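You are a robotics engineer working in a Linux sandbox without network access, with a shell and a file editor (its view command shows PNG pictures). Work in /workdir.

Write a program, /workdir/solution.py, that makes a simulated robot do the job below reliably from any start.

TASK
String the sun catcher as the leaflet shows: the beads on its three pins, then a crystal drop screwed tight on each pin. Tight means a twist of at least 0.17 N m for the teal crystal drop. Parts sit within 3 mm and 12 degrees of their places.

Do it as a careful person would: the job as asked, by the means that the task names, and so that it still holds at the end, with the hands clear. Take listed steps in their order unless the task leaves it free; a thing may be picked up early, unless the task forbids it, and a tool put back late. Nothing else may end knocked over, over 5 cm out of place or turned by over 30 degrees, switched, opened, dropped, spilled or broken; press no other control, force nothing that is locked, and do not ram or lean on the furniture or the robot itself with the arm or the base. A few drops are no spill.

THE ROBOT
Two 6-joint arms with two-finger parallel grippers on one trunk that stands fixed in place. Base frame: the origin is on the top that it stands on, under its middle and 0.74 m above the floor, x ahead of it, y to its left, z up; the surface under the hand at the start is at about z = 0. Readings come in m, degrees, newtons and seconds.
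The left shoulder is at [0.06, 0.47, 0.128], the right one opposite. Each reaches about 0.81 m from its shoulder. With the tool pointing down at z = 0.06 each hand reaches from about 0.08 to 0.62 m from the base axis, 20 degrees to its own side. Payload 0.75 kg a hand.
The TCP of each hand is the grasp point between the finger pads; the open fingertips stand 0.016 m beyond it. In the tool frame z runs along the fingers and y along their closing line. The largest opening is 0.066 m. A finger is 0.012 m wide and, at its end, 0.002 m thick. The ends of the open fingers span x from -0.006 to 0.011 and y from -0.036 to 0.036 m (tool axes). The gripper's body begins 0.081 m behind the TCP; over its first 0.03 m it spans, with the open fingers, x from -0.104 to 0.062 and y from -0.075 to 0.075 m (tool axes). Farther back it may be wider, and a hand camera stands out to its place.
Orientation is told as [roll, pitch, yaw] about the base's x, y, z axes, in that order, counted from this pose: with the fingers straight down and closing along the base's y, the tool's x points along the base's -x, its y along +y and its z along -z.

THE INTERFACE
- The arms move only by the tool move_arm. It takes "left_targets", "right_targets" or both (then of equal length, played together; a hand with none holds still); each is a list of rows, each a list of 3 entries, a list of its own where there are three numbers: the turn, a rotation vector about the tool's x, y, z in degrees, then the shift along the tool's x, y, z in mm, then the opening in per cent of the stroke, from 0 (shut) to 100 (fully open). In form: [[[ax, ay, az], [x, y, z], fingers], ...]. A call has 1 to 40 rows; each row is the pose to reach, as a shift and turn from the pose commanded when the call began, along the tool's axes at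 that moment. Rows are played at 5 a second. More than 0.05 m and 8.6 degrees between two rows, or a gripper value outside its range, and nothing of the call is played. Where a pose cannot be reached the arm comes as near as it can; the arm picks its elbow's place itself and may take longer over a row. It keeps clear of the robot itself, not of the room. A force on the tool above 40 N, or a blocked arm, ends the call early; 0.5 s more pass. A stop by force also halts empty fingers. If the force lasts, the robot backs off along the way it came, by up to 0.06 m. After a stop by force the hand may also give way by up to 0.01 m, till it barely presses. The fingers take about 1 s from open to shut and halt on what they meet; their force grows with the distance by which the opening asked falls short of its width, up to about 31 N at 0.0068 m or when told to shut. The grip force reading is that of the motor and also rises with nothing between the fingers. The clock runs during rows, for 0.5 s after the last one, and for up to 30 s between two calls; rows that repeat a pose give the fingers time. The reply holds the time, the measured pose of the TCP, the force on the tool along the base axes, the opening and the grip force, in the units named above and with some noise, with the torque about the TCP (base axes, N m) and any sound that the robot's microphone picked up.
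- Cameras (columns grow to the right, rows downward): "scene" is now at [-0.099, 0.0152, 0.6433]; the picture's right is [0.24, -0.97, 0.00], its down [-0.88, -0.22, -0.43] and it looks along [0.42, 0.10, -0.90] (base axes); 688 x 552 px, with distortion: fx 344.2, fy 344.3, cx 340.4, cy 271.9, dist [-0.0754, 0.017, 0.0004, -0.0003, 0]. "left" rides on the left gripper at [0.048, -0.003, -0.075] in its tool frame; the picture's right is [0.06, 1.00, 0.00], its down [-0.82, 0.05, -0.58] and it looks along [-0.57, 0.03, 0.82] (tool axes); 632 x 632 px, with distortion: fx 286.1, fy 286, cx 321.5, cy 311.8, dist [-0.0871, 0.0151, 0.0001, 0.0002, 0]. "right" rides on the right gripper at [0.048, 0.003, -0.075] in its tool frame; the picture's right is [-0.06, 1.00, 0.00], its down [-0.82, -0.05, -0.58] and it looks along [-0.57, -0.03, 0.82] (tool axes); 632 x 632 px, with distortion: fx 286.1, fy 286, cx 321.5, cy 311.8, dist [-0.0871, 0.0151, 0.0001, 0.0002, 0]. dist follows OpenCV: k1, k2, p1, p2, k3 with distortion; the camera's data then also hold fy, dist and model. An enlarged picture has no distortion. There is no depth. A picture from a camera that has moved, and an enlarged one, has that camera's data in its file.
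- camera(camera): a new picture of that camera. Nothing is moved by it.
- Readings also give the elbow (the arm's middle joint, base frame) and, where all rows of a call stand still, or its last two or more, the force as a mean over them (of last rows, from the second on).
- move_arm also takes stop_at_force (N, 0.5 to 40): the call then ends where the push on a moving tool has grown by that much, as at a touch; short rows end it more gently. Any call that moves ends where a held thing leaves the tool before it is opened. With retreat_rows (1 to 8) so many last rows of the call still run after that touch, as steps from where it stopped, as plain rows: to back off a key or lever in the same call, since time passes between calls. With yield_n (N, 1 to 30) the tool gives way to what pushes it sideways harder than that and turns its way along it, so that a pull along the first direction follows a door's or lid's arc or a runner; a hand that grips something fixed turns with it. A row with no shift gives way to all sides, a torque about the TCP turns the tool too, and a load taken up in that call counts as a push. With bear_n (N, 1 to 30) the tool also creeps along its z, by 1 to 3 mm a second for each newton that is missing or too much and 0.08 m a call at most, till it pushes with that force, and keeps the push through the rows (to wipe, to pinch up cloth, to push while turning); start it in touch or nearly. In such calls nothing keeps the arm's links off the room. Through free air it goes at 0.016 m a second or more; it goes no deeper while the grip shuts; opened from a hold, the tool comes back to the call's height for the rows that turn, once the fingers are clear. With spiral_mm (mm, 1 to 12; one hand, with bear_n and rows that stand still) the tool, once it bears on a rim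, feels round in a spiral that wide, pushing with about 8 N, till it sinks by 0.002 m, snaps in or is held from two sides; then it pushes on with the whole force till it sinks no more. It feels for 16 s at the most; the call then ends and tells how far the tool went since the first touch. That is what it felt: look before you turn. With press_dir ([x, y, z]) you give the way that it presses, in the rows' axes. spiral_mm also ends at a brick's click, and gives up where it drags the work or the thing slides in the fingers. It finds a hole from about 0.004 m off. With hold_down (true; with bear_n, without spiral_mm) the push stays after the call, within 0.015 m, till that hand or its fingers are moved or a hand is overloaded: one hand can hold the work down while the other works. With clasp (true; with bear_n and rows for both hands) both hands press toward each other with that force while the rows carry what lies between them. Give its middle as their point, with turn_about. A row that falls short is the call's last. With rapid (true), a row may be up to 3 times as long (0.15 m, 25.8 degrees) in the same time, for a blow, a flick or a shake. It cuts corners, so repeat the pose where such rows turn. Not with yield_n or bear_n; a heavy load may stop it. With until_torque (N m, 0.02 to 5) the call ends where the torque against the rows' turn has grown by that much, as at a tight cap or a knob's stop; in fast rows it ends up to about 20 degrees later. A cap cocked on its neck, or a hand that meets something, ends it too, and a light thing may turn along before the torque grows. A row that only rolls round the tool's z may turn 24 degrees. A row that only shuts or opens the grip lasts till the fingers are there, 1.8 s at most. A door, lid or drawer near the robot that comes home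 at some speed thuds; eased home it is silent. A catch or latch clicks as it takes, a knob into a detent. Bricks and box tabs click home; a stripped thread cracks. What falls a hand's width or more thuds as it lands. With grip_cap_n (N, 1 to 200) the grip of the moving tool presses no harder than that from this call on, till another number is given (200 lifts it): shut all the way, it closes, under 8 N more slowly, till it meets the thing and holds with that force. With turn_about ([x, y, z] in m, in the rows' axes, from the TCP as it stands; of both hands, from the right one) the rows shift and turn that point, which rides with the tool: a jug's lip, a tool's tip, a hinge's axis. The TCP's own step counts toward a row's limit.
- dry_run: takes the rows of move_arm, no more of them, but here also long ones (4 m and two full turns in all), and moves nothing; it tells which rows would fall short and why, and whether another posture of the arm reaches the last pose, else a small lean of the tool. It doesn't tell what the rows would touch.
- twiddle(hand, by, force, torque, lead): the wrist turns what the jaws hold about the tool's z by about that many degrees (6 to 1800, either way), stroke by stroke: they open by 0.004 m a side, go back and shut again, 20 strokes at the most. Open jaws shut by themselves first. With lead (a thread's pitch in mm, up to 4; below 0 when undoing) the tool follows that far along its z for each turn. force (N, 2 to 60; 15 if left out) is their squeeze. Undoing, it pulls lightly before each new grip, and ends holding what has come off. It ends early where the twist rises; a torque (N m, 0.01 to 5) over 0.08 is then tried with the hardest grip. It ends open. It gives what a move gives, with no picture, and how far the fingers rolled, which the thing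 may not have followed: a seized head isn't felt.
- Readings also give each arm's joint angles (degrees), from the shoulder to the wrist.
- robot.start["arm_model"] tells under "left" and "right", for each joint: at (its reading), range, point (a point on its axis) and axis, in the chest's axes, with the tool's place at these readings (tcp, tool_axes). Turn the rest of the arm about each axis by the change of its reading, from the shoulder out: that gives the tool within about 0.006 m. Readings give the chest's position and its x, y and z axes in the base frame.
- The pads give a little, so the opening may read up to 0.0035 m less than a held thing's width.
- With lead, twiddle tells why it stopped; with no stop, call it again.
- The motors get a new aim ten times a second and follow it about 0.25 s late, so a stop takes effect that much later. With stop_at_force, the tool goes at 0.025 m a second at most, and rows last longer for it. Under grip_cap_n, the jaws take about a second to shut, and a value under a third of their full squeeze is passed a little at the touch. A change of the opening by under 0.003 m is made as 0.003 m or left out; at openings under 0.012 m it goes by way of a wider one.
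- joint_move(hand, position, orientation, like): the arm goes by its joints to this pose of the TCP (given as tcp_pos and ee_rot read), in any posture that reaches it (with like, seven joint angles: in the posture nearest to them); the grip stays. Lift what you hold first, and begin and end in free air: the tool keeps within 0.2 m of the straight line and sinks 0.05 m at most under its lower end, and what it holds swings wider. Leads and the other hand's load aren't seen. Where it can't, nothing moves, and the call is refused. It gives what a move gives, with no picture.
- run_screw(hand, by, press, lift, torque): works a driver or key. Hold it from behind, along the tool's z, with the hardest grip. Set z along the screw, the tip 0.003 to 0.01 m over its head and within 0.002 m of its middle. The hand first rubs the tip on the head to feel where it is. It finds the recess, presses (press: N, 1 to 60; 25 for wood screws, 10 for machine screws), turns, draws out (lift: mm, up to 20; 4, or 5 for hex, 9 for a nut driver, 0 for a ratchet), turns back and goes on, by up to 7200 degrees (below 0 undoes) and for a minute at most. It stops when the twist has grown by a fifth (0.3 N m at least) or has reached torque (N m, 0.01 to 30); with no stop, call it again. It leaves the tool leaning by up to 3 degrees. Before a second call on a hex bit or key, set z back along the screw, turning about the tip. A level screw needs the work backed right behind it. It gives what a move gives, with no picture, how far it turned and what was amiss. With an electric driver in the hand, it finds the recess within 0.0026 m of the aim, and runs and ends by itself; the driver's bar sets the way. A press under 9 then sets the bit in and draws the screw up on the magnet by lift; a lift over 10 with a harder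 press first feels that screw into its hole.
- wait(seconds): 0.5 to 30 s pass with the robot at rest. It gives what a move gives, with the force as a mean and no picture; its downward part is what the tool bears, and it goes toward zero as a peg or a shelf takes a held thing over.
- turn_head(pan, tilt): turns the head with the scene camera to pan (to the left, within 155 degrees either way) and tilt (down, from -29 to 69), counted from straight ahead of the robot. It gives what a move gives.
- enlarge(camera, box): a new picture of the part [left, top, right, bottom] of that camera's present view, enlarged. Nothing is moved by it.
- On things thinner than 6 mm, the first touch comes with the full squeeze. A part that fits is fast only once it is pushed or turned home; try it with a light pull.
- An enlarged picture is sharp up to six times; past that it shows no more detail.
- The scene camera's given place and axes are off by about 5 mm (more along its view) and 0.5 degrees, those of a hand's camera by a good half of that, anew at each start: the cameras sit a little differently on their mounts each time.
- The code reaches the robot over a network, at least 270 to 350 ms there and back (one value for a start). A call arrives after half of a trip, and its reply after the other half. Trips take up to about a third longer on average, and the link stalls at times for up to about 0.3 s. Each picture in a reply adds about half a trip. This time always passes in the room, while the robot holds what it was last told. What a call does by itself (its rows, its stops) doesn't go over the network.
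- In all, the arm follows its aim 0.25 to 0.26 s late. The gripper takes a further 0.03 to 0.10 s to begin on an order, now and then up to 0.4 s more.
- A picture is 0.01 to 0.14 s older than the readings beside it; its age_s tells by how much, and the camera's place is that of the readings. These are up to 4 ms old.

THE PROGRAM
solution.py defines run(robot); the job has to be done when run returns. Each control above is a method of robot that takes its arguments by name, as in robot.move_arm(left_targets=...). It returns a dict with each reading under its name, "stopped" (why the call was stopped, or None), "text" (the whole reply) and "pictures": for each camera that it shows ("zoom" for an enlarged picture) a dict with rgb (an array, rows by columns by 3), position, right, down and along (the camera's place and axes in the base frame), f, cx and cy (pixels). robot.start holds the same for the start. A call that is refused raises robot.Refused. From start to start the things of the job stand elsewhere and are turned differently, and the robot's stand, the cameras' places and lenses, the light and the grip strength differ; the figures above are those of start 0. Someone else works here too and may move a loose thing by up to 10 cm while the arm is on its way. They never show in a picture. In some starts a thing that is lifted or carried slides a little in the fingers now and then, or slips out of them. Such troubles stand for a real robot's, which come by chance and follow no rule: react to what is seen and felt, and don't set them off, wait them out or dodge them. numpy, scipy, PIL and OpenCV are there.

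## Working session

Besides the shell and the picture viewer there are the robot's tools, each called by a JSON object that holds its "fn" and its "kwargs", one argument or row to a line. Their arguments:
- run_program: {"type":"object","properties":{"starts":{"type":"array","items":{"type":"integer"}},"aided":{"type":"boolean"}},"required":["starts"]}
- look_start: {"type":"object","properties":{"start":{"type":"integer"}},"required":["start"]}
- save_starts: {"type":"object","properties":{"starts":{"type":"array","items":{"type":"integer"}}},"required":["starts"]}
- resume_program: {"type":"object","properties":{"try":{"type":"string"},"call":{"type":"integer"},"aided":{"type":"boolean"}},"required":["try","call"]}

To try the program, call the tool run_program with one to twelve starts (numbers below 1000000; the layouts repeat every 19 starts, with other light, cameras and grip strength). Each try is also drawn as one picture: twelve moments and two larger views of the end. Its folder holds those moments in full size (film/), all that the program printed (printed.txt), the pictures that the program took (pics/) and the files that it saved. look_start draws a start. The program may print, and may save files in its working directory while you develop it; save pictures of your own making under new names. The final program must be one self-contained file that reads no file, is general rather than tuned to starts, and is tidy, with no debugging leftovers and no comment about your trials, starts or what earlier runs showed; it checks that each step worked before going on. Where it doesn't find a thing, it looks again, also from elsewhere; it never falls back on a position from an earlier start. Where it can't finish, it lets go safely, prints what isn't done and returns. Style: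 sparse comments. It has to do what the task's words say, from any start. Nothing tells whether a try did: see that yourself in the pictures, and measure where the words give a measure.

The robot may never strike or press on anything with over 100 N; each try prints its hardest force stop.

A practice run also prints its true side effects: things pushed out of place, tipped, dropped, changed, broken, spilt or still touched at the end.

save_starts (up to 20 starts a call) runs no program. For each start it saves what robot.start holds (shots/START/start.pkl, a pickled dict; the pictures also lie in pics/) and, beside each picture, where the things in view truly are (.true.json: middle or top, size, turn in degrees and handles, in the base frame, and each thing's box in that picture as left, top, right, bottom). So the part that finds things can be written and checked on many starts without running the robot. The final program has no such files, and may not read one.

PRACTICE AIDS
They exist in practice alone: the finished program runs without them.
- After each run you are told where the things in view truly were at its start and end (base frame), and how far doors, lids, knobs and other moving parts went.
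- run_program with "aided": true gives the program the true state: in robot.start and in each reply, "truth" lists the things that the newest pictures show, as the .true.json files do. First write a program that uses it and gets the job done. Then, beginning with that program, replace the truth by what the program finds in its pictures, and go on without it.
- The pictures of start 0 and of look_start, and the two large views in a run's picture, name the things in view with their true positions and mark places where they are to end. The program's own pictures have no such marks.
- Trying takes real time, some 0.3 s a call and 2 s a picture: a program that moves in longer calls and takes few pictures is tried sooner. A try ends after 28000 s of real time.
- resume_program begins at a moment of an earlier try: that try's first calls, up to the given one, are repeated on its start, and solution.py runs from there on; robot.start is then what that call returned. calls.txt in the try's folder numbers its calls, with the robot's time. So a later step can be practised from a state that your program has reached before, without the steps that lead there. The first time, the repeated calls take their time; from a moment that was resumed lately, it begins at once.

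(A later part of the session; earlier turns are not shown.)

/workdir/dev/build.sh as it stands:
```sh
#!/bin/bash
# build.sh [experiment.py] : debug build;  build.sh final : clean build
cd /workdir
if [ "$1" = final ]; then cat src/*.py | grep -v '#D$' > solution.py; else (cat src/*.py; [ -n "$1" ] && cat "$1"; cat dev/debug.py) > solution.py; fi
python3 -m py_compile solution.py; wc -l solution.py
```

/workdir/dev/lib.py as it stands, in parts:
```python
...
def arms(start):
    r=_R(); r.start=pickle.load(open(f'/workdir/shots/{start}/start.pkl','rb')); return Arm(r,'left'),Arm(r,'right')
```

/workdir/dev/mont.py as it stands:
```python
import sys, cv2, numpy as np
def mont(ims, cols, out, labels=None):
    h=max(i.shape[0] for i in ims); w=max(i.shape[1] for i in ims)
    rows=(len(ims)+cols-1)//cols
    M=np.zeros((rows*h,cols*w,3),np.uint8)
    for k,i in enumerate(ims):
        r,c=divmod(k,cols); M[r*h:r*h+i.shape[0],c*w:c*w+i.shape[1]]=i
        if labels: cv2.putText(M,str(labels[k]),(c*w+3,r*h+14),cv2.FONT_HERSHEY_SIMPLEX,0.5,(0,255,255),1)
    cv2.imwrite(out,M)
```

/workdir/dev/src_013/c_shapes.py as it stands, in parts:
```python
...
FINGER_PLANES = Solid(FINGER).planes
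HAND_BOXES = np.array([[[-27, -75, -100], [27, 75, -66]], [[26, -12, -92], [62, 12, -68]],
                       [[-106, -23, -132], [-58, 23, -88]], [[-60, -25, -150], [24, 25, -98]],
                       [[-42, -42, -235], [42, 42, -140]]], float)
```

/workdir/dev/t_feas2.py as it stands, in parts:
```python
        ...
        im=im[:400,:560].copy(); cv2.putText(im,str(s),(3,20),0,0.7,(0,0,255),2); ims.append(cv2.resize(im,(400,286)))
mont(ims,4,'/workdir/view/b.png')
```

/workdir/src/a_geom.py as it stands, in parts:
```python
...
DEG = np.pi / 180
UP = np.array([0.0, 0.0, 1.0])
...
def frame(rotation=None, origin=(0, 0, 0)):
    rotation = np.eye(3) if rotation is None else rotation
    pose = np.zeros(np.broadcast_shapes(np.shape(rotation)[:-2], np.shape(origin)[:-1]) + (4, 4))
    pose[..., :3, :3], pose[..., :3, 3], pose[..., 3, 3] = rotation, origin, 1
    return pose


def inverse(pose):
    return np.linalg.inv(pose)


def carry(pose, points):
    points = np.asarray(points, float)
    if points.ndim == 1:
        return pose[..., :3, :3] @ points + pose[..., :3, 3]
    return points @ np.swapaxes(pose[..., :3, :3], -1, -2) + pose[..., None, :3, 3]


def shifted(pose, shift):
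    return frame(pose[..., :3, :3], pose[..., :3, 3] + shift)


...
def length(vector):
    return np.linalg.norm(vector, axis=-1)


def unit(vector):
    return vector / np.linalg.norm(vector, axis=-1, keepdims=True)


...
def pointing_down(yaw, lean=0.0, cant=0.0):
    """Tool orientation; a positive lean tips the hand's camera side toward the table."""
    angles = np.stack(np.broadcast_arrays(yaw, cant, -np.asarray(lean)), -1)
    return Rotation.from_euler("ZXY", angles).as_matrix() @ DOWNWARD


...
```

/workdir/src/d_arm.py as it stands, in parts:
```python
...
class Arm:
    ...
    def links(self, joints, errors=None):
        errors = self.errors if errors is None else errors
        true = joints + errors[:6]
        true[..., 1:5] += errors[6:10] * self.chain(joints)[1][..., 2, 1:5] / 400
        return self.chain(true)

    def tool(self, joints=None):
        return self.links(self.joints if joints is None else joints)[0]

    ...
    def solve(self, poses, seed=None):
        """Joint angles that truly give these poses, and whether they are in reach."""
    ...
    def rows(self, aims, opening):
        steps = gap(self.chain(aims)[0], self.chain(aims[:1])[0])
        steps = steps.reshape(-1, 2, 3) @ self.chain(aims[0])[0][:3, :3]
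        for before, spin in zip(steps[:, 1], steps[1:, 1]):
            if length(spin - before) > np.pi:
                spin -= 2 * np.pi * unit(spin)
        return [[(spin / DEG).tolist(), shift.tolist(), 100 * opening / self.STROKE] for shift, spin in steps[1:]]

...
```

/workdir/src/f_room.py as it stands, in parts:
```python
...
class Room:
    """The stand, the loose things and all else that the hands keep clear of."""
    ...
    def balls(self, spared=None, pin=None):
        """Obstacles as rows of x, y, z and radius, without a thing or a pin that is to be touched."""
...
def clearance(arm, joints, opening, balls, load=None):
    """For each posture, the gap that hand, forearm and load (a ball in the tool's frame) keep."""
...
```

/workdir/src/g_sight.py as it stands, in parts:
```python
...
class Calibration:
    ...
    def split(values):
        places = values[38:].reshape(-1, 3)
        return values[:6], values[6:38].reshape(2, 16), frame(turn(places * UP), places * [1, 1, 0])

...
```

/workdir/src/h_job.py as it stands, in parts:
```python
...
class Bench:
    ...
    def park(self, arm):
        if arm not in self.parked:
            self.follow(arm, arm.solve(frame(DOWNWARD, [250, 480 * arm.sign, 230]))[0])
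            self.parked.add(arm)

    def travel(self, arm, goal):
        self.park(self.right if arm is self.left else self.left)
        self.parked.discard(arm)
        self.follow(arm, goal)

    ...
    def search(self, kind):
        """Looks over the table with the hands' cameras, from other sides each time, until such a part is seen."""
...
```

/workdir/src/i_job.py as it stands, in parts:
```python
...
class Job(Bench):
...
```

{"fn": "run_program", "kwargs": {
  "starts": [2,5,9],
  "aided": true
}}

```text
start 2: the program ran to its end; ended at 419 s after 235 calls; force stops 0; side effects: none; picture: runs/015_start2/film.png
truly, at the start (base frame, m): gold spacer bead middle [0.368, 0.019, 0.005], turned 146.0 degrees; blue barrel bead middle [0.379, 0.137, 0.01], turned 92.0 degrees; white pearl bead middle [0.313, -0.199, 0.008], turned 27.0 degrees; green faceted bead middle [0.244, 0.406, 0.008], turned 53.0 degrees; gold spacer bead middle [0.081, 0.046, 0.005], turned 98.0 degrees; red round bead middle [0.233, 0.218, 0.009], turned -17.0 degrees; white pearl bead middle [0.416, -0.212, 0.008], turned -82.0 degrees; orange faceted bead middle [0.297, -0.079, 0.01], turned -47.0 degrees; white pearl bead middle [0.554, -0.198, 0.008], turned 111.0 degrees; blue barrel bead middle [0.194, -0.181, 0.01], turned -36.0 degrees; green faceted bead middle [0.117, 0.134, 0.008], turned -122.0 degrees; gold spacer bead middle [0.204, 0.051, 0.005], turned -170.0 degrees; blue barrel bead middle [0.206, 0.002, 0.01], turned 94.0 degrees; white pearl bead middle [0.366, 0.1, 0.008], turned 35.0 degrees; green faceted bead middle [0.151, 0.059, 0.008], turned -126.0 degrees; teal crystal drop middle [0.229, -0.121, 0.01], turned -68.0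 degrees
truly, at the end (base frame, m): gold spacer bead middle [0.368, 0.019, 0.005], turned 146.0 degrees; blue barrel bead middle [0.379, 0.137, 0.01], turned 92.0 degrees; white pearl bead middle [0.313, -0.199, 0.008], turned 27.0 degrees; green faceted bead middle [0.244, 0.406, 0.008], turned 53.0 degrees; gold spacer bead middle [0.081, 0.046, 0.005], turned 98.0 degrees; red round bead middle [0.233, 0.218, 0.009], turned -17.0 degrees; white pearl bead middle [0.416, -0.212, 0.008], turned -82.0 degrees; orange faceted bead middle [0.297, -0.079, 0.01], turned -47.0 degrees; white pearl bead middle [0.554, -0.198, 0.008], turned 111.0 degrees; blue barrel bead middle [0.194, -0.181, 0.01], turned -36.0 degrees; green faceted bead middle [0.117, 0.134, 0.008], turned -122.0 degrees; gold spacer bead middle [0.285, 0.06, 0.051], turned -117.0 degrees; blue barrel bead middle [0.206, 0.002, 0.01], turned 94.0 degrees; white pearl bead middle [0.366, 0.1, 0.008], turned 35.0 degrees; green faceted bead middle [0.151, 0.059, 0.008], turned -126.0 degrees; teal crystal drop middle [0.229, -0.121, 0.01], turned -68.0 degrees

start 5: the program ran to its end; ended at 390 s after 221 calls; force stops 0; side effects: none; picture: runs/015_start5/film.png
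truly, at the start (base frame, m): gold spacer bead middle [0.23, 0.27, 0.005], turned 50.0 degrees; blue barrel bead middle [0.202, 0.317, 0.01], turned 89.0 degrees; white pearl bead middle [0.194, 0.071, 0.008], turned 25.0 degrees; green faceted bead middle [0.268, 0.441, 0.008], turned 43.0 degrees; gold spacer bead middle [0.265, -0.169, 0.005], turned -103.0 degrees; red round bead middle [0.361, 0.115, 0.009], turned -157.0 degrees; white pearl bead middle [0.067, 0.108, 0.008], turned -25.0 degrees; orange faceted bead middle [0.298, 0.392, 0.01], turned 40.0 degrees; white pearl bead middle [0.297, 0.041, 0.008], turned 145.0 degrees; blue barrel bead middle [0.155, 0.165, 0.01], turned -17.0 degrees; green faceted bead middle [0.26, 0.345, 0.008], turned -17.0 degrees; gold spacer bead middle [0.163, 0.403, 0.005], turned -145.0 degrees; blue barrel bead middle [0.415, -0.083, 0.01], turned -39.0 degrees; white pearl bead middle [0.432, 0.277, 0.008], turned -83.0 degrees; green faceted bead middle [0.205, 0.203, 0.008], turned -110.0 degrees; teal crystal drop middle [0.341, -0.053, 0.01], turned -84.0 degrees
truly, at the end (base frame, m): gold spacer bead middle [0.284, 0.159, 0.051], turned 92.0 degrees; blue barrel bead middle [0.202, 0.317, 0.01], turned 89.0 degrees; white pearl bead middle [0.194, 0.071, 0.008], turned 25.0 degrees; green faceted bead middle [0.268, 0.441, 0.008], turned 43.0 degrees; gold spacer bead middle [0.265, -0.169, 0.005], turned -103.0 degrees; red round bead middle [0.361, 0.115, 0.009], turned -157.0 degrees; white pearl bead middle [0.067, 0.108, 0.008], turned -25.0 degrees; orange faceted bead middle [0.298, 0.392, 0.01], turned 40.0 degrees; white pearl bead middle [0.297, 0.041, 0.008], turned 145.0 degrees; blue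 barrel bead middle [0.155, 0.165, 0.01], turned -17.0 degrees; green faceted bead middle [0.26, 0.345, 0.008], turned -17.0 degrees; gold spacer bead middle [0.163, 0.403, 0.005], turned -145.0 degrees; blue barrel bead middle [0.415, -0.083, 0.01], turned -39.0 degrees; white pearl bead middle [0.432, 0.277, 0.008], turned -83.0 degrees; green faceted bead middle [0.205, 0.203, 0.008], turned -110.0 degrees; teal crystal drop middle [0.341, -0.053, 0.01], turned -84.0 degrees

start 9: the program ran to its end; ended at 453 s after 266 calls; force stops 0; side effects: none; picture: runs/015_start9/film.png
truly, at the start (base frame, m): gold spacer bead middle [0.221, 0.192, 0.005], turned -73.0 degrees; blue barrel bead middle [0.143, 0.279, 0.01], turned -174.0 degrees; white pearl bead middle [0.295, -0.162, 0.008], turned -169.0 degrees; green faceted bead middle [0.285, 0.3, 0.008], turned -21.0 degrees; gold spacer bead middle [0.391, 0.092, 0.005], turned -127.0 degrees; red round bead middle [0.449, 0.15, 0.009], turned -130.0 degrees; white pearl bead middle [0.384, -0.049, 0.008], turned -70.0 degrees; orange faceted bead middle [0.208, 0.127, 0.01], turned 71.0 degrees; white pearl bead middle [0.403, -0.15, 0.008], turned 113.0 degrees; blue barrel bead middle [0.153, 0.081, 0.01], turned -165.0 degrees; green faceted bead middle [0.185, 0.021, 0.008], turned 178.0 degrees; gold spacer bead middle [0.153, 0.22, 0.005], turned 12.0 degrees; blue barrel bead middle [0.384, 0.138, 0.01], turned -36.0 degrees; white pearl bead middle [0.153, -0.135, 0.008], turned 173.0 degrees; green faceted bead middle [0.391, 0.005, 0.008], turned 42.0 degrees; teal crystal drop middle [0.481, -0.174, 0.01], turned 154.0 degrees
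truly, at the end (base frame, m): gold spacer bead middle [0.221, 0.192, 0.005], turned -73.0 degrees; blue barrel bead middle [0.143, 0.279, 0.01], turned -174.0 degrees; white pearl bead middle [0.295, -0.162, 0.008], turned -169.0 degrees; green faceted bead middle [0.285, 0.3, 0.008], turned -21.0 degrees; gold spacer bead middle [0.391, 0.092, 0.005], turned -127.0 degrees; red round bead middle [0.449, 0.15, 0.009], turned -130.0 degrees; white pearl bead middle [0.384, -0.049, 0.008], turned -70.0 degrees; orange faceted bead middle [0.208, 0.127, 0.01], turned 71.0 degrees; white pearl bead middle [0.403, -0.15, 0.008], turned 113.0 degrees; blue barrel bead middle [0.153, 0.081, 0.01], turned -165.0 degrees; green faceted bead middle [0.185, 0.021, 0.008], turned 178.0 degrees; gold spacer bead middle [0.288, 0.061, 0.051], turned 10.0 degrees; blue barrel bead middle [0.384, 0.138, 0.01], turned -36.0 degrees; white pearl bead middle [0.153, -0.135, 0.008], turned 173.0 degrees; green faceted bead middle [0.391, 0.005, 0.008], turned 42.0 degrees; teal crystal drop middle [0.481, -0.174, 0.01], turned 154.0 degrees
```

```bash
cd /workdir; for s in 2 5 9; do echo "== $s $(stat -c %y runs/015_start$s/printed.txt | cut -c12-19)"; grep -av '^\s*$' runs/015_start$s/printed.txt | sed -E 's/  # [0-9]+ top teal sh ([0-9.]+) rim.*/ [sh \1]/' | grep -av '^  #' | grep -a -v '^map\|^plan\|^ at\|^ held\|^ take' | cut -c1-200 | awk '/^approach/{n++} n>=2 || /rouble|search|cal /' | tr '\n' ' ' | cut -c1-2600; echo; done
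```

```text
== 2 11:58:30
cal left 6 6 [-0.3  0.4 -0.3  0.4  1.3 -1.9  0.2  0.1  0.2  0. ] [ 1.  -1.5 -2. ] [-0.2 -0.3  0. ] [283.6  60. ] t 72.7 search (100, 100) [(array([ 498.8, -211.5]), 0), (array([365.5, 100.4]), 0), (array([200.1, -64.2]), 0)] Trouble: the left arm has no clear way. approach 0 -60.0 0.17 t 202.5  tip [284.4  59.1 163.6] [ 0.8 -0.2  0.3]  settled True [-0.2 -0.1  2.3] t 214.5 [ 0.  -0.1 -0.6]  off [-0.2 -0.1  2.3] [ 0.  -0.1 -0.6]  off [-0.2  0.9 -4.5] [-2.7  5.   0.2] 158:0.04  [sh 0.89]  top [0.9 1.5 2. ] 7.47 467:0.09  [sh 0.88]  top [0.7 1.2 1.7] 14.43 776:0.09  [sh 0.94]  top [0.5 1.5 1.2] 21.25 1085:0.09  [sh 0.97]  top [0.6 1.3 0.9] 26.96 1395:0.08  [sh 0.97]  top [0.6 1.4 0.4] 32.85 1704:0.08  [sh 0.96]  top [0.7 1.5 0.1] 39.34 1872:0.07 1894:0.09 1916:0.08 1938:0.10 1960:0.09 1982:0.10 2004:0.07  [sh 0.90]  top [ 0.4  1.5 -0.3] 10.25 2026:0.07 2048:0.10 2070:0.07 2092:0.09 2114:0.06 2136:0.08 2158:0.32  [sh 0.96]  top [ 0.3  1.5 -0.6] 37.14 0.23 0.21 0.35 0.27  TWIST pin 0 0.28 idle 0.08 t 354.8  [sh 0.86]  top [ 0.9  1.4 -0.6] 28.45 stand change [ 0.4  0.2 -0.3] [ 0.   0.2 -0.4]  [sh 0.97]  top [1.2 1.  0. ] 28.51  [sh 0.96]  top [ 0.5  1.5 -0.8] 28.44 2180:0.34  [sh 0.97]  top [ 0.5  1.3 -0.4] 28.27 0.28 0.29 0.39  TWIST pin 0 0.32 idle 0.09 t 406.2  [sh 0.92]  top [-0.1  1.4 -0.5] 27.63 stand change [-0.2  0.1 -0.2] [-0.   0.2 -1.1] ['Not done: the left pin lacks its tight drop.', 'Not done: the right pin lacks its tight drop.'] 

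== 5 11:58:05
cal left 6 6 [-0.3 -0.1 -0.6 -0.7  0.1  0.9 -0.2 -0.2 -0.3  0. ] [0.8 0.9 3. ] [-0.1 -0.  -0. ] [289.4 163.1] t 65.0 search (100, 100) [(array([436.4, 283.1]), 0), (array([303.8,  42.2]), 0), (array([198.6,  70.5]), 0)] approach 0 -60.0 0.17 t 173.3  tip [289.1 161.6 163.8] [-0.2 -1.2  0.5]  settled True [0.2 0.3 3.5] t 186.5 [ 0.8 -1.1  0. ]  off [0.2 0.3 3.5] [ 0.8 -1.1  0. ]  off [ 0.6  0.3 -3.9] [-1.4  1.4 -0.8] 147:0.07  [sh 0.93]  top [-0.5 -0.4  3. ] 33.66 456:0.06  [sh 0.92]  top [-0.5 -0.6  2.3] 39.11 766:0.10  [sh 0.95]  top [-0.3 -0.3  2.1] 0.0 1075:0.12  [sh 0.89]  top [-0.5 -0.4  1.6] 6.37 1384:0.07  [sh 0.83]  top [-0.5 -0.4  1.2] 13.08 1693:0.06  [sh 0.87]  top [-1.3 -0.8  0.6] 19.65 1872:0.11 1894:0.08 1916:0.09 1938:0.05 1960:0.04 1982:0.09  [sh 0.94]  top [-1.1 -0.6  0.4] 0.21 2004:0.06 2026:0.09 2048:0.04 2070:0.07 2092:0.10 2114:0.06 2136:0.10 2158:0.30  [sh 0.86]  top [-1.3 -0.7  0.1] 4.93 0.26 0.30 0.41  TWIST pin 0 0.33 idle 0.08 t 326.9  [sh 0.82]  top [-1.1 -0.6  0.1] 44.96 stand change [-0.6 -0.  -0.8] [ 0.1 -0.1 -0.7]  [sh 0.85]  top [-0.4 -0.9 -0. ] 44.86  [sh 0.85]  top [ 0.  -0.6  0. ] 44.93 2180:0.54  [sh 0.94]  top [-0.3 -0.4 -0. ] 44.88 0.41 0.33 0.41  TWIST pin 0 0.38 idle 0.08 t 376.8  [sh 0.82]  top [ 0.  -0.5  0.1] 44.7 stand change [ 0.5  0.1 -0.1] [ 0.  -0.  -0.2] ['Not done: the left pin lacks its tight drop.', 'Not done: the right pin lacks its tight drop.'] 

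== 9 11:59:07
cal left 6 6 [-0.3  0.1  0.2  0.4  0.9 -0.8  0.3  0.  -0.6  0.1] [-1.6  1.4  0.4] [ 0.   0.4 -0. ] [282.5  61.1] t 71.4 search (100, 100) [(array([ 400.5, -152.6]), 0), (array([382.8, -49.7]), 0), (array([ 63.5, 317.8]), 0)] Trouble: the left arm has no clear way. approach 0 -60.0 0.17 t 233.1  tip [284.   60.4 163.9] [ 0.8 -0.1  0.6]  settled True [-0.1  0.7  3.6] t 256.8 [-1.5  1.4 -1.3]  off [-0.1  0.7  3.6] [-1.5  1.4 -1.3]  off [ 0.2  0.3 -3.8] [-1.2  1.8  0.1] 157:0.08  [sh 0.93]  top [0.7 0.3 2.7] 35.36 466:0.05  [sh 0.82]  top [0.9 0.4 2.2] 41.06 775:0.12  [sh 0.88]  top [1.  0.3 1.7] 1.27 1085:0.09  [sh 0.84]  top [1.  0.3 1.5] 7.26 1394:0.07  [sh 0.92]  top [1.7 0.7 1. ] 14.16 1703:0.05  [sh 0.95]  top [1.9 0.6 0.6] 21.59 1872:0.08 1894:0.09 1916:0.08 1938:0.10 1960:0.11 1982:0.05 2004:0.05  [sh 0.91]  top [2.4 0.9 0. ] 36.43 2026:0.09 2048:0.08 2070:0.08 2092:0.10 2114:0.07 2136:0.06 2158:0.25  [sh 0.95]  top [ 2.5  0.9 -0.1] 18.26 0.21 0.24 0.30 0.42  TWIST pin 0 0.32 idle 0.08 t 391.2  [sh 0.97]  top [ 2.7  0.9 -0.1] 9.42 stand change [1.8 0.5 0.7] [-0.1 -0.2 -1.7]  [sh 0.93]  top [1.1 0.6 0.5] 9.78  [sh 0.84]  top [ 0.8  0.3 -0.2] 9.68 2180:0.49  [sh 0.89]  top [ 0.9  0.3 -0.2] 9.59 0.35 0.39 0.32  TWIST pin 0 0.35 idle 0.08 t 440.5  [sh 0.95]  top [0.8 0.4 0.1] 9.6 stand change [ 0.   0.  -0.2] [ 0.   0.1 -0. ] ['Not done: the left pin lacks its tight drop.', 'Not done: the right pin lacks its tight drop.'] 
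```

```bash
cd /workdir; for s in 2 9; do echo "== $s"; grep -av '^\s*$' runs/015_start$s/printed.txt | sed -n '/^search/,/^approach/p' | cut -c1-260; done
```

```text
== 2
search (100, 100) [(array([ 498.8, -211.5]), 0), (array([365.5, 100.4]), 0), (array([200.1, -64.2]), 0)]
plan teal [112.2 356.6   8. ] left 6.4 [ 65.5 -39.2 156.5  -0.4  61.4  37.1] t 136.0
dry left hand would fall short: row 13 (row 13: the arm would meet the robot's body; short by 0.013 m and 4.0 degrees; no clear posture reaches the last pose from here)
Trouble: the left arm has no clear way.
  # 17 head sh 0.87 rim 0.00 m 0.80 n 273 [ 1.3  3.5 -4. ] [-3.2 -0.1  0.1]
stand change [-3.6 -0.2  1.7] [-0.1  3.2 -0.1]
map [283.   60.1] teal:294,274 teal:231,-117 teal:112,355 red:359,-415 red:235,220 orange:300,-77 orange:241,-355 green:245,407 green:241,-411 green:152,61 green:119,136 blue:383,140 blue:209,3 blue:197,-180 purple:359,-351 purple:345,-63 purple:302,-355 purpl
plan teal [294.2 273.9   8. ] left 0.01 [ 40.3  -0.9 124.8  -0.4  54.9  -3.2] t 143.7
  # 18 teal sh 0.86 rim 0.00 m 1.13 n 577 [ 1.4 -0.2 -2.2] [44.8 51.9 62.3]
 at [291.6 273.5   9.7] dz -0.34 tilt 89.87
plan teal [291.6 273.5   9.7] left 18.23 [ 63.   16.6 115.1 -34.4  79.3 144.7] t 150.2
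  # 19 teal sh 0.99 rim 0.00 m 1.32 n 733 [ 0.6  0.8 -5.3] [-88.4 -20.5  20. ]
 at [291.8 274.2   9.9] dz -0.25 tilt 90.13
plan teal [291.8 274.2   9.9] left 16.92 [ 62.9  16.5 115.2 -34.5  79.3 144.7] t 158.8
 take True [ 2.6 -0.3 11. ] t 165.4
  # 20 teal sh 0.86 rim 0.00 m 1.16 n 618 [ 0.  -0.3  0.6] [  2.1  -8.  -44.3]
 held [ 2.5  0.  11.7] [41.1  0.3] width 18.4
put teal True [280. 300.  10.] 2.78 [ 65.2  11.5 122.9 -37.6  77.4 -34.7]
  # 21 teal sh 0.85 rim 0.00 m 1.13 n 581 [-0.  -0.  -0.1] [ 0.1  0.  -0. ]
 held [ 2.5  0.  11.6] [41.1  0.3] width 18.4
 down [ 0.4 -0.7 -0.8] 0.14 [-0.3 -0.2 -0.2]
plan teal [280.4 299.3  17.7] left 0.01 [ 38.2  -5.4 130.4  -0.5  53.9 -35.4] t 185.8
  # 22 teal sh 0.97 rim 0.00 m 1.28 n 704 [ -1.9   2.7 -10.5] [ -0.6 -97.  134. ]
 at [280.7 298.6  18.1] dz -0.51 tilt 0.29
plan teal [280.7 298.6  18.1] left 0.0 [ 38.2  -5.3 130.2  -0.5  54.  -35.3] t 190.8
 take True [-0.2 -0.2  7.1] t 199.0
  # 23 teal sh 0.94 rim 0.00 m 1.25 n 694 [ 0.1 -1.1 -0.5] [ 0.4 -0.3 -0.7]
 held [1.  0.  7.4] [-0.4  0.2] width 18.6
approach 0 -60.0 0.17 t 202.5
== 9
search (100, 100) [(array([ 400.5, -152.6]), 0), (array([382.8, -49.7]), 0), (array([ 63.5, 317.8]), 0)]
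plan teal [173.4 388.8   8. ] left 0.56 [ 35.9 -34.7 154.   -0.4  59.8  36.4] t 125.9
  # 17 teal sh 0.72 rim 0.00 m 1.07 n 579 [-2.6 -2.2 -4.1] [ 96.5  47.1 -56.9]
 at [166.9 379.5   9.9] dz 0.01 tilt 89.71
plan teal [166.9 379.5   9.9] left 19.43 [ -3.9  -8.7 149.5  28.3  73.5  27.6] t 131.1
dry left hand would fall short: row 1, 2, 3, 4, 5, 6 (row 1: the arm would meet the robot's body; short by 0.001 m and 6.0 degrees; no clear posture reaches the last pose from here; it does with the tool turned by [8.0, 8.0, -10.0] degrees about the base axes)
Trouble: the left arm has no clear way.
  # 18 head sh 0.86 rim 0.00 m 0.79 n 264 [ 1.3  3.2 -3.8] [-3.3 -0.1  0.2]
stand change [-3.6 -0.1  1.7] [-0.1  3.3 -0. ]
map [282.2  60.8] teal:489,-174 teal:351,343 teal:167,379 red:451,153 red:357,-414 orange:240,-354 orange:210,130 green:392,7 green:286,303 green:240,-410 green:186,23 blue:388,142 blue:154,84 blue:145,283 purple:358,-351 purple:344,-62 purple:301,-355 purple:
plan teal [351.4 342.7   8. ] left 0.02 [ 24.    1.6 121.7  -0.4  55.9  -5.6] t 137.0
  # 19 teal sh 0.88 rim 0.00 m 1.19 n 686 [-1.5 -2.4 -4.4] [ 81.6  68.3 -14.2]
 at [343.9 341.   10.2] dz 0.21 tilt 90.27
plan teal [343.9 341.   10.2] left 17.2 [24.7 29.5 92.4 -0.3 99.2  0.9] t 143.2
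  # 20 teal sh 0.94 rim 0.00 m 1.24 n 729 [-1.2 -2.7 -2.1] [ 57.8  76.3 -91.8]
 at [343.8 340.7  10.3] dz 0.38 tilt 90.29
plan teal [343.8 340.7  10.3] left 24.0 [ 24.9   1.4 123.1  -0.4  54.7   1.1] t 148.8
  # 21 teal sh 0.88 rim 0.00 m 1.15 n 653 [-1.1 -2.5 -4.2] [ 52.5 120.3 -19.8]
 at [343.9 340.8  10.1] dz 0.06 tilt 90.35
plan teal [343.9 340.8  10.1] left 24.0 [ 24.9   1.4 123.1  -0.4  54.7   1. ] t 153.5
 take True [ 1.5  0.2 10.7] t 161.5
  # 22 teal sh 0.83 rim 0.00 m 1.17 n 550 [ 0.  -0.2  0.7] [-0.1 -0.  -0. ]
 held [ 1.3  0.  11.4] [-57.3   0. ] width 18.5
put teal False [340. 240.  10.] 1.31 [ 39.6   9.7 111.8  -0.2  58.1  39.8]
  # 23 teal sh 0.85 rim 0.00 m 1.18 n 544 [-0.  0. -0.] [-0. -0. -0.]
 held [ 1.3  0.  11.4] [-57.3   0. ] width 18.5
 down [-0.1  0.8 -0.2] 90.24 [-2.   1.7  0.8]
plan teal [339.9 240.8   9.8] left 17.88 [28.8 33.9 84.6 18.6 98.5 26. ] t 178.6
  # 24 teal sh 0.93 rim 0.00 m 1.30 n 687 [-0.3 -3.5 -2.1] [ 54.8  78.8 -95.9]
 at [340.8 236.3  10.2] dz 1.1 tilt 90.29
plan teal [340.8 236.3  10.2] left 17.89 [29.3 34.3 83.6 18.9 98.8 26.4] t 182.3
 take False [ 2.5  0.4 11.3] t 194.6
  # 25 teal sh 0.82 rim 0.00 m 1.19 n 659 [ 0.  -0.2  0.4] [-2.4 46.2 -6. ]
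 held [ 2.4  0.  11.7] [-42.8  -0.4] width 18.6
put teal True [310. 210.  10.] 1.53 [  25.8   25.7  100.    37.3   86.8 -137.2]
  # 26 teal sh 0.87 rim 0.00 m 1.16 n 654 [ 0.   0.  -0.1] [-0.1  0.1 -0. ]
 held [ 2.5  0.  11.7] [-42.7  -0.3] width 18.6
 down [ 1.4 -0.2  0.1] 0.27 [-0.4  0.5 -0.1]
plan teal [311.4 209.7  18.6] left 0.09 [  46.4    8.8  112.1   -0.4   58.3 -148.2] t 215.1
  # 27 teal sh 0.99 rim 0.00 m 1.28 n 672 [  1.6   3.4 -10.6] [ -0.1  32.9 -46.9]
 at [312.2 209.1  18.6] dz 0.11 tilt 0.17
plan teal [312.2 209.1  18.6] left 0.0 [  46.4    8.9  111.8   -0.4   58.3 -148.3] t 220.1
 take True [0.5 0.4 6.9] t 229.6
  # 28 teal sh 0.98 rim 0.00 m 1.27 n 665 [-0.   1.5  1.5] [  0.3  24.5 -37.7]
 held [-1.6  0.1  7.3] [-0.1  1.8] width 18.5
approach 0 -60.0 0.17 t 233.1
```

```bash
cd /workdir; cat > dev/exp8.py <<'E'

def run(robot):
    import re
    job=Job(robot); job.park(job.right); job.park(job.left)
    rng=np.random.default_rng(int(job.left.home[0]*1e6)%1000); out=[]
    for arm in job.arms:
        job.travel(arm,arm.solve(frame(pointing_down(-0.7*arm.sign),[230,230*arm.sign,240]))[0]); n=0
        while n<(260 if arm is job.left else 60):
            post=rng.random()<0.4
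            c=np.array([0,0,0.]) if post else arm.shoulder*[1,1,0]
            a=(rng.uniform(-50,130) if post else rng.uniform(-110,10))*DEG*arm.sign
            z=rng.uniform(8,70) if rng.random()<0.75 else rng.uniform(70,240)
            R=pointing_down(rng.uniform(-180,180)*DEG,rng.uniform(-46,48)*DEG*(rng.random()<0.8))
            r=np.linspace(250,30,38) if post else np.linspace(300,80,38)
            poses=frame(R,c+np.outer(r,[np.cos(a),np.sin(a),0])+z*UP)
            q,f=arm.solve(poses[0])
            if not f or abs(q[5])>150*DEG: continue
            Q=[q]
            for p in poses[1:]:
                q,f=arm.solve(p,Q[-1])
                if not f or np.abs(q-Q[-1]).max()>0.3: break
                Q.append(q)
            if len(Q)<12: continue
            Q=np.array(Q); n+=1
            try: text=robot.dry_run(**{arm.side+"_targets":arm.rows(np.vstack([arm.aim,(arm.aim+Q[0])/2,Q]),36)})["text"]
            except robot.Refused as e: text="refused "+str(e)
            out.append((arm.side,post,Q,text[:500]))
    pickle.dump(out,open('dry.pkl','wb'))
E
dev/build.sh dev/exp8.py
```

```text
1779 solution.py
```

{"fn": "run_program", "kwargs": {
  "starts": [2,9],
  "aided": true
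}}

```text
start 2: the program ran to its end; ended at 141 s after 330 calls; force stops 0; side effects: none; picture: runs/016_start2/film.png
truly, at the start (base frame, m): gold spacer bead middle [0.368, 0.019, 0.005], turned 146.0 degrees; blue barrel bead middle [0.379, 0.137, 0.01], turned 92.0 degrees; white pearl bead middle [0.313, -0.199, 0.008], turned 27.0 degrees; green faceted bead middle [0.244, 0.406, 0.008], turned 53.0 degrees; gold spacer bead middle [0.081, 0.046, 0.005], turned 98.0 degrees; red round bead middle [0.233, 0.218, 0.009], turned -17.0 degrees; white pearl bead middle [0.416, -0.212, 0.008], turned -82.0 degrees; orange faceted bead middle [0.297, -0.079, 0.01], turned -47.0 degrees; white pearl bead middle [0.554, -0.198, 0.008], turned 111.0 degrees; blue barrel bead middle [0.194, -0.181, 0.01], turned -36.0 degrees; green faceted bead middle [0.117, 0.134, 0.008], turned -122.0 degrees; gold spacer bead middle [0.204, 0.051, 0.005], turned -170.0 degrees; blue barrel bead middle [0.206, 0.002, 0.01], turned 94.0 degrees; white pearl bead middle [0.366, 0.1, 0.008], turned 35.0 degrees; green faceted bead middle [0.151, 0.059, 0.008], turned -126.0 degrees; teal crystal drop middle [0.229, -0.121, 0.01], turned -68.0 degrees
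truly, at the end (base frame, m): gold spacer bead middle [0.368, 0.019, 0.005], turned 146.0 degrees; blue barrel bead middle [0.379, 0.137, 0.01], turned 92.0 degrees; white pearl bead middle [0.313, -0.199, 0.008], turned 27.0 degrees; green faceted bead middle [0.244, 0.406, 0.008], turned 53.0 degrees; gold spacer bead middle [0.081, 0.046, 0.005], turned 98.0 degrees; red round bead middle [0.233, 0.218, 0.009], turned -17.0 degrees; white pearl bead middle [0.416, -0.212, 0.008], turned -82.0 degrees; orange faceted bead middle [0.297, -0.079, 0.01], turned -47.0 degrees; white pearl bead middle [0.554, -0.198, 0.008], turned 111.0 degrees; blue barrel bead middle [0.194, -0.181, 0.01], turned -36.0 degrees; green faceted bead middle [0.117, 0.134, 0.008], turned -122.0 degrees; gold spacer bead middle [0.204, 0.051, 0.005], turned -170.0 degrees; blue barrel bead middle [0.206, 0.002, 0.01], turned 94.0 degrees; white pearl bead middle [0.366, 0.1, 0.008], turned 35.0 degrees; green faceted bead middle [0.151, 0.059, 0.008], turned -126.0 degrees; teal crystal drop middle [0.229, -0.121, 0.01], turned -68.0 degrees

start 9: the program ran to its end; ended at 137 s after 330 calls; force stops 0; side effects: none; picture: runs/016_start9/film.png
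truly, at the start (base frame, m): gold spacer bead middle [0.221, 0.192, 0.005], turned -73.0 degrees; blue barrel bead middle [0.143, 0.279, 0.01], turned -174.0 degrees; white pearl bead middle [0.295, -0.162, 0.008], turned -169.0 degrees; green faceted bead middle [0.285, 0.3, 0.008], turned -21.0 degrees; gold spacer bead middle [0.391, 0.092, 0.005], turned -127.0 degrees; red round bead middle [0.449, 0.15, 0.009], turned -130.0 degrees; white pearl bead middle [0.384, -0.049, 0.008], turned -70.0 degrees; orange faceted bead middle [0.208, 0.127, 0.01], turned 71.0 degrees; white pearl bead middle [0.403, -0.15, 0.008], turned 113.0 degrees; blue barrel bead middle [0.153, 0.081, 0.01], turned -165.0 degrees; green faceted bead middle [0.185, 0.021, 0.008], turned 178.0 degrees; gold spacer bead middle [0.153, 0.22, 0.005], turned 12.0 degrees; blue barrel bead middle [0.384, 0.138, 0.01], turned -36.0 degrees; white pearl bead middle [0.153, -0.135, 0.008], turned 173.0 degrees; green faceted bead middle [0.391, 0.005, 0.008], turned 42.0 degrees; teal crystal drop middle [0.481, -0.174, 0.01], turned 154.0 degrees
truly, at the end (base frame, m): gold spacer bead middle [0.221, 0.192, 0.005], turned -73.0 degrees; blue barrel bead middle [0.143, 0.279, 0.01], turned -174.0 degrees; white pearl bead middle [0.295, -0.162, 0.008], turned -169.0 degrees; green faceted bead middle [0.285, 0.3, 0.008], turned -21.0 degrees; gold spacer bead middle [0.391, 0.092, 0.005], turned -127.0 degrees; red round bead middle [0.449, 0.15, 0.009], turned -130.0 degrees; white pearl bead middle [0.384, -0.049, 0.008], turned -70.0 degrees; orange faceted bead middle [0.208, 0.127, 0.01], turned 71.0 degrees; white pearl bead middle [0.403, -0.15, 0.008], turned 113.0 degrees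; blue barrel bead middle [0.153, 0.081, 0.01], turned -165.0 degrees; green faceted bead middle [0.185, 0.021, 0.008], turned 178.0 degrees; gold spacer bead middle [0.153, 0.22, 0.005], turned 12.0 degrees; blue barrel bead middle [0.384, 0.138, 0.01], turned -36.0 degrees; white pearl bead middle [0.153, -0.135, 0.008], turned 173.0 degrees; green faceted bead middle [0.391, 0.005, 0.008], turned 42.0 degrees; teal crystal drop middle [0.481, -0.174, 0.01], turned 154.0 degrees
```

```bash
cd /workdir; cat > dev/t_dry.py <<'E'
exec(open('/workdir/dev/lib.py').read())
import re,collections
def load():
    out=[]; why=collections.Counter()
    for s in (2,9):
        A=dict(zip(('left','right'),arms(s)))
        for side,post,Q,text in pickle.load(open(f'/workdir/runs/016_start{s}/dry.pkl','rb')):
            m=re.search(r'fall short: row ([0-9, ]+)[^(]*\(row \d+: ([^;]*)',text)
            if not m: why[text[:40]]+=1; first=None
            else:
                why[m.group(2)]+=1; first=int(m.group(1).split(',')[0])-2
                if 'body' not in m.group(2): 
                    if first>0: out.append((A[side],post,Q[:first],None))
                    continue
                if first<=0: why['early']+=1; continue
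            out.append((A[side],post,Q,first))
    return out,why
if __name__=='__main__':
    D,why=load(); print(why)
    room=Room(); B=room.balls()
    for post in (0,1):
        rows=[]
        for a,p,Q,first in D:
            if p!=post: continue
            c=clearance(a,Q,36,B); T=a.tool(Q)
            if first is None: continue
            cen=np.zeros(2) if post else a.shoulder[:2]
            rows.append([c[first],length(T[first,:2,3]-cen),T[first,2,3],*(Q[first,1:]/DEG)])
        rows=np.array(rows); print('post',post,len(rows)); print(np.percentile(rows,[0,5,25,50,75,95,100],axis=0).round(0))
        print(rows[np.argsort(-rows[:,0])[:12]].round(0))
E
python3 dev/t_dry.py
```

```text
Counter({"the arm would meet the robot's body": 545, 'every row is in reach': 95, 'early': 3})
post 0 339
[[ -39.   80.    9.  -68.  138.  -88.   14. -157.]
 [ -21.   98.   12.  -53.  145.  -44.   37. -141.]
 [  -1.  142.   24.  -30.  150.  -13.   49.  -84.]
 [  12.  157.   43.  -22.  153.    0.   58.    2.]
 [  20.  169.   63.  -16.  156.   14.   67.   76.]
 [  28.  199.  117.   -3.  163.   46.   85.  145.]
 [  36.  264.  179.    6.  173.  128.  110.  164.]]
[[  36.  187.    9.  -14.  152.    7.   41.  -88.]
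 [  36.  205.   37.   -8.  154.  -50.   58.  139.]
 [  35.  193.   10.   -9.  154.  -39.   46.  129.]
 [  34.  181.   15.  -14.  152.  -15.   45.  111.]
 [  34.  181.   10.  -15.  153.   -0.   42.  -93.]
 [  33.  181.   12.   -9.  152.  -31.   50.  -47.]
 [  32.  187.   32.   -7.  152.   43.   60. -143.]
 [  32.  134.   67.  -16.  144.   10.   76.   18.]
 [  32.  169.   20.  -20.  154.    0.   45.   44.]
 [  31.  181.   27.  -16.  152.  -26.   51.  120.]
 [  31.  193.   33.  -11.  154.   44.   56. -136.]
 [  30.  199.   23.  -10.  155.  -47.   50.  132.]]
post 1 203
[[ -44.   30.    8.   -3.   52.  -76.   22. -153.]
 [ -38.   48.   12.    9.   71.  -36.   32. -122.]
 [ -30.   75.   28.   15.   86.  -12.   56.  -62.]
 [ -22.   89.   46.   19.   99.   -0.   63.    5.]
 [ -12.  107.   64.   26.  108.    4.   76.   84.]
 [   2.  136.  175.   36.  120.   39.   97.  140.]
 [  10.  191.  232.   55.  131.   80.  118.  169.]]
[[  10.   95.   17.   11.  130.  -65.   29.  104.]
 [  10.   84.   43.    6.  131.   65.   30. -101.]
 [   8.   89.   48.   22.   98.  -22.   69.  -61.]
 [   8.   78.   45.   39.   69.   11.   89.   32.]
 [   7.   89.   54.   22.  100.  -32.   74.  125.]
 [   7.   84.   53.   13.  117.   36.   22.  127.]
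 [   6.   89.   28.    8.  127.   43.   28.  -77.]
 [   6.   89.   27.   19.  109.  -28.   56.  -72.]
 [   4.   89.   11.   30.   94.   22.   71. -131.]
 [   4.   84.   28.   17.  125.   69.   50. -129.]
 [   2.   84.   50.    6.  125.  -35.   27.   61.]
 [   1.   66.   54.   32.   85.   35.   80.   57.]]
```

```bash
cd /workdir; cat > dev/t_dry2.py <<'E'
exec(open('/workdir/dev/t_dry.py').read().split("if __name__")[0])
D,why=load(); rows=[]
for a,p,Q,first in D:
    if p or first is None: continue
    T,_,P=a.links(Q[first]); s=a.shoulder; w=P[4]
    rows.append([Q[first,2]/DEG,length(w[:2]-s[:2]),w[2],length(T[:2,3]-s[:2]),T[2,3],*(Q[first,[0,1,3,4,5]]/DEG*[a.sign,1,1,1,1])])
rows=np.array(rows); print(a.pivots.round(0),a.axes.round(2))
im=np.full((900,1600,3),255,np.uint8)
def panel(k,x,y,c,xr,yr,cr,name):
    ox,oy=(k%3)*530,(k//3)*450; cv2.rectangle(im,(ox+5,oy+5),(ox+520,oy+440),(0,0,0),1); cv2.putText(im,f'{name} x{xr} y{yr}',(ox+10,oy+22),0,0.45,(0,0,0),1)
    for a,b,d in zip(x,y,c):
        col=cv2.applyColorMap(np.uint8([[np.clip(255*(d-cr[0])/(cr[1]-cr[0]),0,255)]]),cv2.COLORMAP_JET)[0,0].tolist()
        cv2.circle(im,(int(ox+5+515*(a-xr[0])/(xr[1]-xr[0])),int(oy+440-435*(b-yr[0])/(yr[1]-yr[0]))),3,col,-1)
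panel(0,rows[:,8],rows[:,0],rows[:,4],(10,115),(135,175),(0,120),'pitch,elbow,c=z')
panel(1,rows[:,9],rows[:,0],rows[:,8],(-170,170),(135,175),(30,90),'roll,elbow,c=pitch')
panel(2,rows[:,3],rows[:,4],rows[:,0],(70,270),(0,200),(140,165),'r,z,c=elbow')
panel(3,rows[:,1],rows[:,2],rows[:,8],(50,350),(100,400),(30,90),'wr,wz,c=pitch')
panel(4,rows[:,5],rows[:,3],rows[:,4],(-60,150),(70,270),(0,120),'base,r,c=z')
panel(5,rows[:,7],rows[:,0],rows[:,8],(-90,90),(135,175),(30,90),'forearm,elbow,c=pitch')
cv2.imwrite('/workdir/view/b.png',im)
E
python3 dev/t_dry2.py
```

```text
[[  60. -470.   80.]
 [  60. -470.  128.]
 [ 154. -287.  355.]
 [ 243. -113.  395.]
 [ 288.  -26.  416.]
 [ 287.  -28.  311.]] [[ 0.    0.    1.  ]
 [-0.89  0.46  0.  ]
 [-0.89  0.46  0.  ]
 [ 0.45  0.87  0.2 ]
 [-0.89  0.46  0.  ]
 [-0.01 -0.02 -1.  ]]
```

View /workdir/view/b.png

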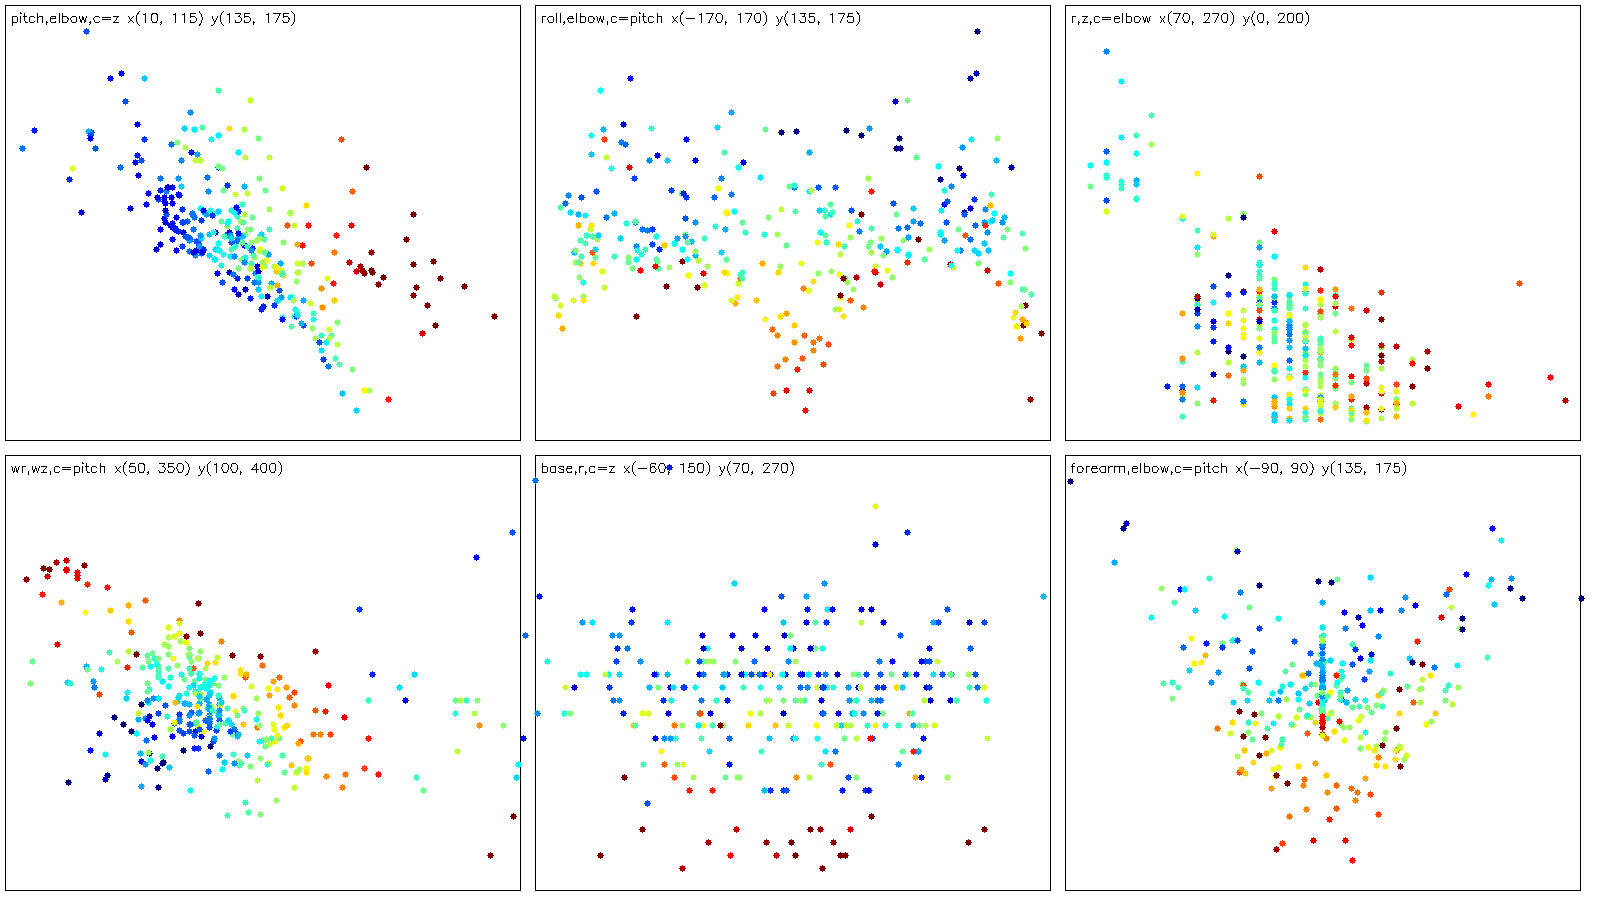

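```bash
cd /workdir; cat > dev/t_dry3.py <<'E'
exec(open('/workdir/dev/t_dry.py').read().split("if __name__")[0])
D,why=load()
for post in (0,1):
    T=[];C=[];free=[];FC=[]
    for a,p,Q,first in D:
        if p!=post: continue
        c=np.zeros(3) if post else a.shoulder*[1,1,0]
        if first is not None: T.append(shifted(a.tool((Q[first]+Q[first-1])/2),-c))
        else: free.append(shifted(a.tool(Q[-1]),-c))
    T=np.array(T); free=np.array(free); rng=np.random.default_rng(0)
    def gaps(v,T):
        S=v[2:].reshape(-1,4); S=np.vstack([S,S*[1,-1,1,1]]); P=carry(T,S[:,:3])
        dz=P[...,2]-np.clip(P[...,2],v[0],v[1]); return np.sqrt(P[...,0]**2+P[...,1]**2+dz**2)-S[:,3]
    best=None
    for k in range(10):
        R=40 if post else 110
        S=np.array([[0,15,-5,R+20],[0,50,-80,R+35],[45,0,-80,R+25],[-80,0,-110,R+35],[0,0,-170,R+40]],float)
        v0=np.r_[rng.uniform(-20,40),rng.uniform(40,140) if not post else 300,(S+rng.normal(0,8,S.shape)).ravel()]
        r=least_squares(lambda v:np.r_[gaps(v,T).min(1),np.minimum(gaps(v,free).min(1),0),0.02*(v[2:]-S.ravel())],v0,loss='soft_l1',f_scale=2)
        if best is None or r.cost<best.cost: best=r
    v=best.x; g=gaps(v,T); print(post,v[:2].round(),'\n',v[2:].reshape(-1,4).round(),np.bincount(g.argmin(1)%5)); print(np.percentile(g.min(1),[0,1,5,25,50,75,95,99,100]).round(1))
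E
python3 dev/t_dry3.py
```

```text
0 [55. 42.] 
 [[  40.   33.   24.   76.]
 [   0.   61.  -88.  133.]
 [  -3.   33.  -54.  147.]
 [-111.   34. -128.   96.]
 [  -0.    1. -170.  152.]] [ 33  48 243  14   1]
[-20.5 -13.7  -9.2  -3.5  -0.    3.8  10.3  31.2  38.1]
1 [ 11. 240.] 
 [[  24.   78.  -32.   28.]
 [ -56.   14.   -2.   12.]
 [  85.   36.  -51.   26.]
 [-113.  -52.  -97.   30.]
 [ -27.  -53.  -71.   39.]] [46 13 42 46 56]
[-26.2 -22.7 -18.   -6.    0.3   6.1  20.6  25.4  48.9]
```

```bash
cd /workdir; cat > dev/t_dry4.py <<'E'
exec(open('/workdir/dev/t_dry.py').read().split("if __name__")[0])
D,why=load(); L=[];S=[];Qs=[]
for a,p,Q,first in D:
    if p or first is None: continue
    q=(Q[first]+Q[first-1])/2; T,_,P=a.links(q)
    s=a.shoulder; f=unit((P[4]-s)*[1,1,0]); 
    B=frame(np.c_[f,np.cross(UP,f),UP],s*[1,1,0]); L.append(inverse(B)@T); S.append(carry(inverse(B),P[2])); Qs.append(q)
T=np.array(L); E=np.array(S); Ti=inverse(T); Qs=np.array(Qs)/DEG
def hand(local):
    beside=local.copy(); beside[...,1]=np.abs(local[...,1])-18
    g=[(beside@FINGER_PLANES[:,:3].T+FINGER_PLANES[:,3]).max(-1)]
    for low,high in HAND_BOXES: g.append(length(np.maximum(np.maximum(low-local,local-high),0)))
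    return np.stack(g,-1)
def gaps(v):
    B=v.reshape(-1,4); B=np.vstack([B,B*[1,-1,1,1]]); return hand(carry(Ti,B[:,:3]))-B[:,3,None]
rng=np.random.default_rng(0)
for K in (1,2,3):
    best=None
    for k in range(8):
        v0=np.c_[rng.normal(0,20,K),rng.uniform(0,30,K),rng.uniform(0,140,K),rng.uniform(60,110,K)].ravel()
        r=least_squares(lambda v:np.r_[gaps(v).min((1,2)),0.01*(v-v0)],v0,loss='soft_l1',f_scale=2)
        if best is None or r.cost<best.cost: best=r
    g=gaps(best.x); print(best.x.reshape(-1,4).round(),np.bincount(g.min(1).argmin(1))); m=g.min((1,2)); print(np.percentile(m,[0,1,5,25,50,75,95,99,100]).round(1))
    w=g.min(1).argmin(1); print([np.median(m[w==i]).round(1) for i in set(w)])
o=np.argsort(-m)[:10]; print(np.c_[m[o],Qs[o,1:],T[o,:3,3]].round())
E
python3 dev/t_dry4.py
```

```text
[[ 57. -24.  60.  52.]] [145 150  23  20   0   1]
[-25.5 -21.5 -13.5  -6.2  -0.1   6.   17.9  37.2  72. ]
[np.float64(3.0), np.float64(-1.1), np.float64(-3.6), np.float64(-7.0), np.float64(-1.4)]
[[129.  25. 111.  -0.]
 [ 21.  40.  31.  79.]] [132 172   9  15  10   1]
[-16.6 -12.2  -7.7  -1.5   0.1   0.9   8.5  27.   48.1]
[np.float64(-1.3), np.float64(0.1), np.float64(0.1), np.float64(0.1), np.float64(0.2), np.float64(0.1)]
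[[-25.  55.   7. 115.]
 [ 47.  25.  40.  57.]
 [129.  26. 111.  -0.]] [138 166   7  17  11]
[-15.8 -11.1  -6.1  -1.4   0.1   0.9   6.9  13.   23.3]
[np.float64(-1.2), np.float64(0.1), np.float64(0.1), np.float64(0.1), np.float64(0.1)]
[[  23.  -53.  160.   42.   82. -106.   66.  133.  121.]
 [  15.  -55.  149.    0.   86.   58.   89.   -0.  128.]
 [  14.  -68.  146.   27.  108.  -99.   12.  -88.  179.]
 [  13.  -45.  160.   17.   48.  135.  161.  -43.   68.]
 [  13.  -41.  154.  -28.   77.  114.  101.   91.  102.]
 [  12.  -68.  149.  -28.  102.  -87.   28.   91.  165.]
 [  12.  -46.  153.   20.   70.  -84.  128.  -63.  104.]
 [  12.  -22.  154.   38.   69. -132.  120.  115.   69.]
 [  11.   -8.  153.  -51.   57.  139.  162.  130.   37.]
 [   9.  -36.  155.  -13.   58. -104.  150.   38.   66.]]
```

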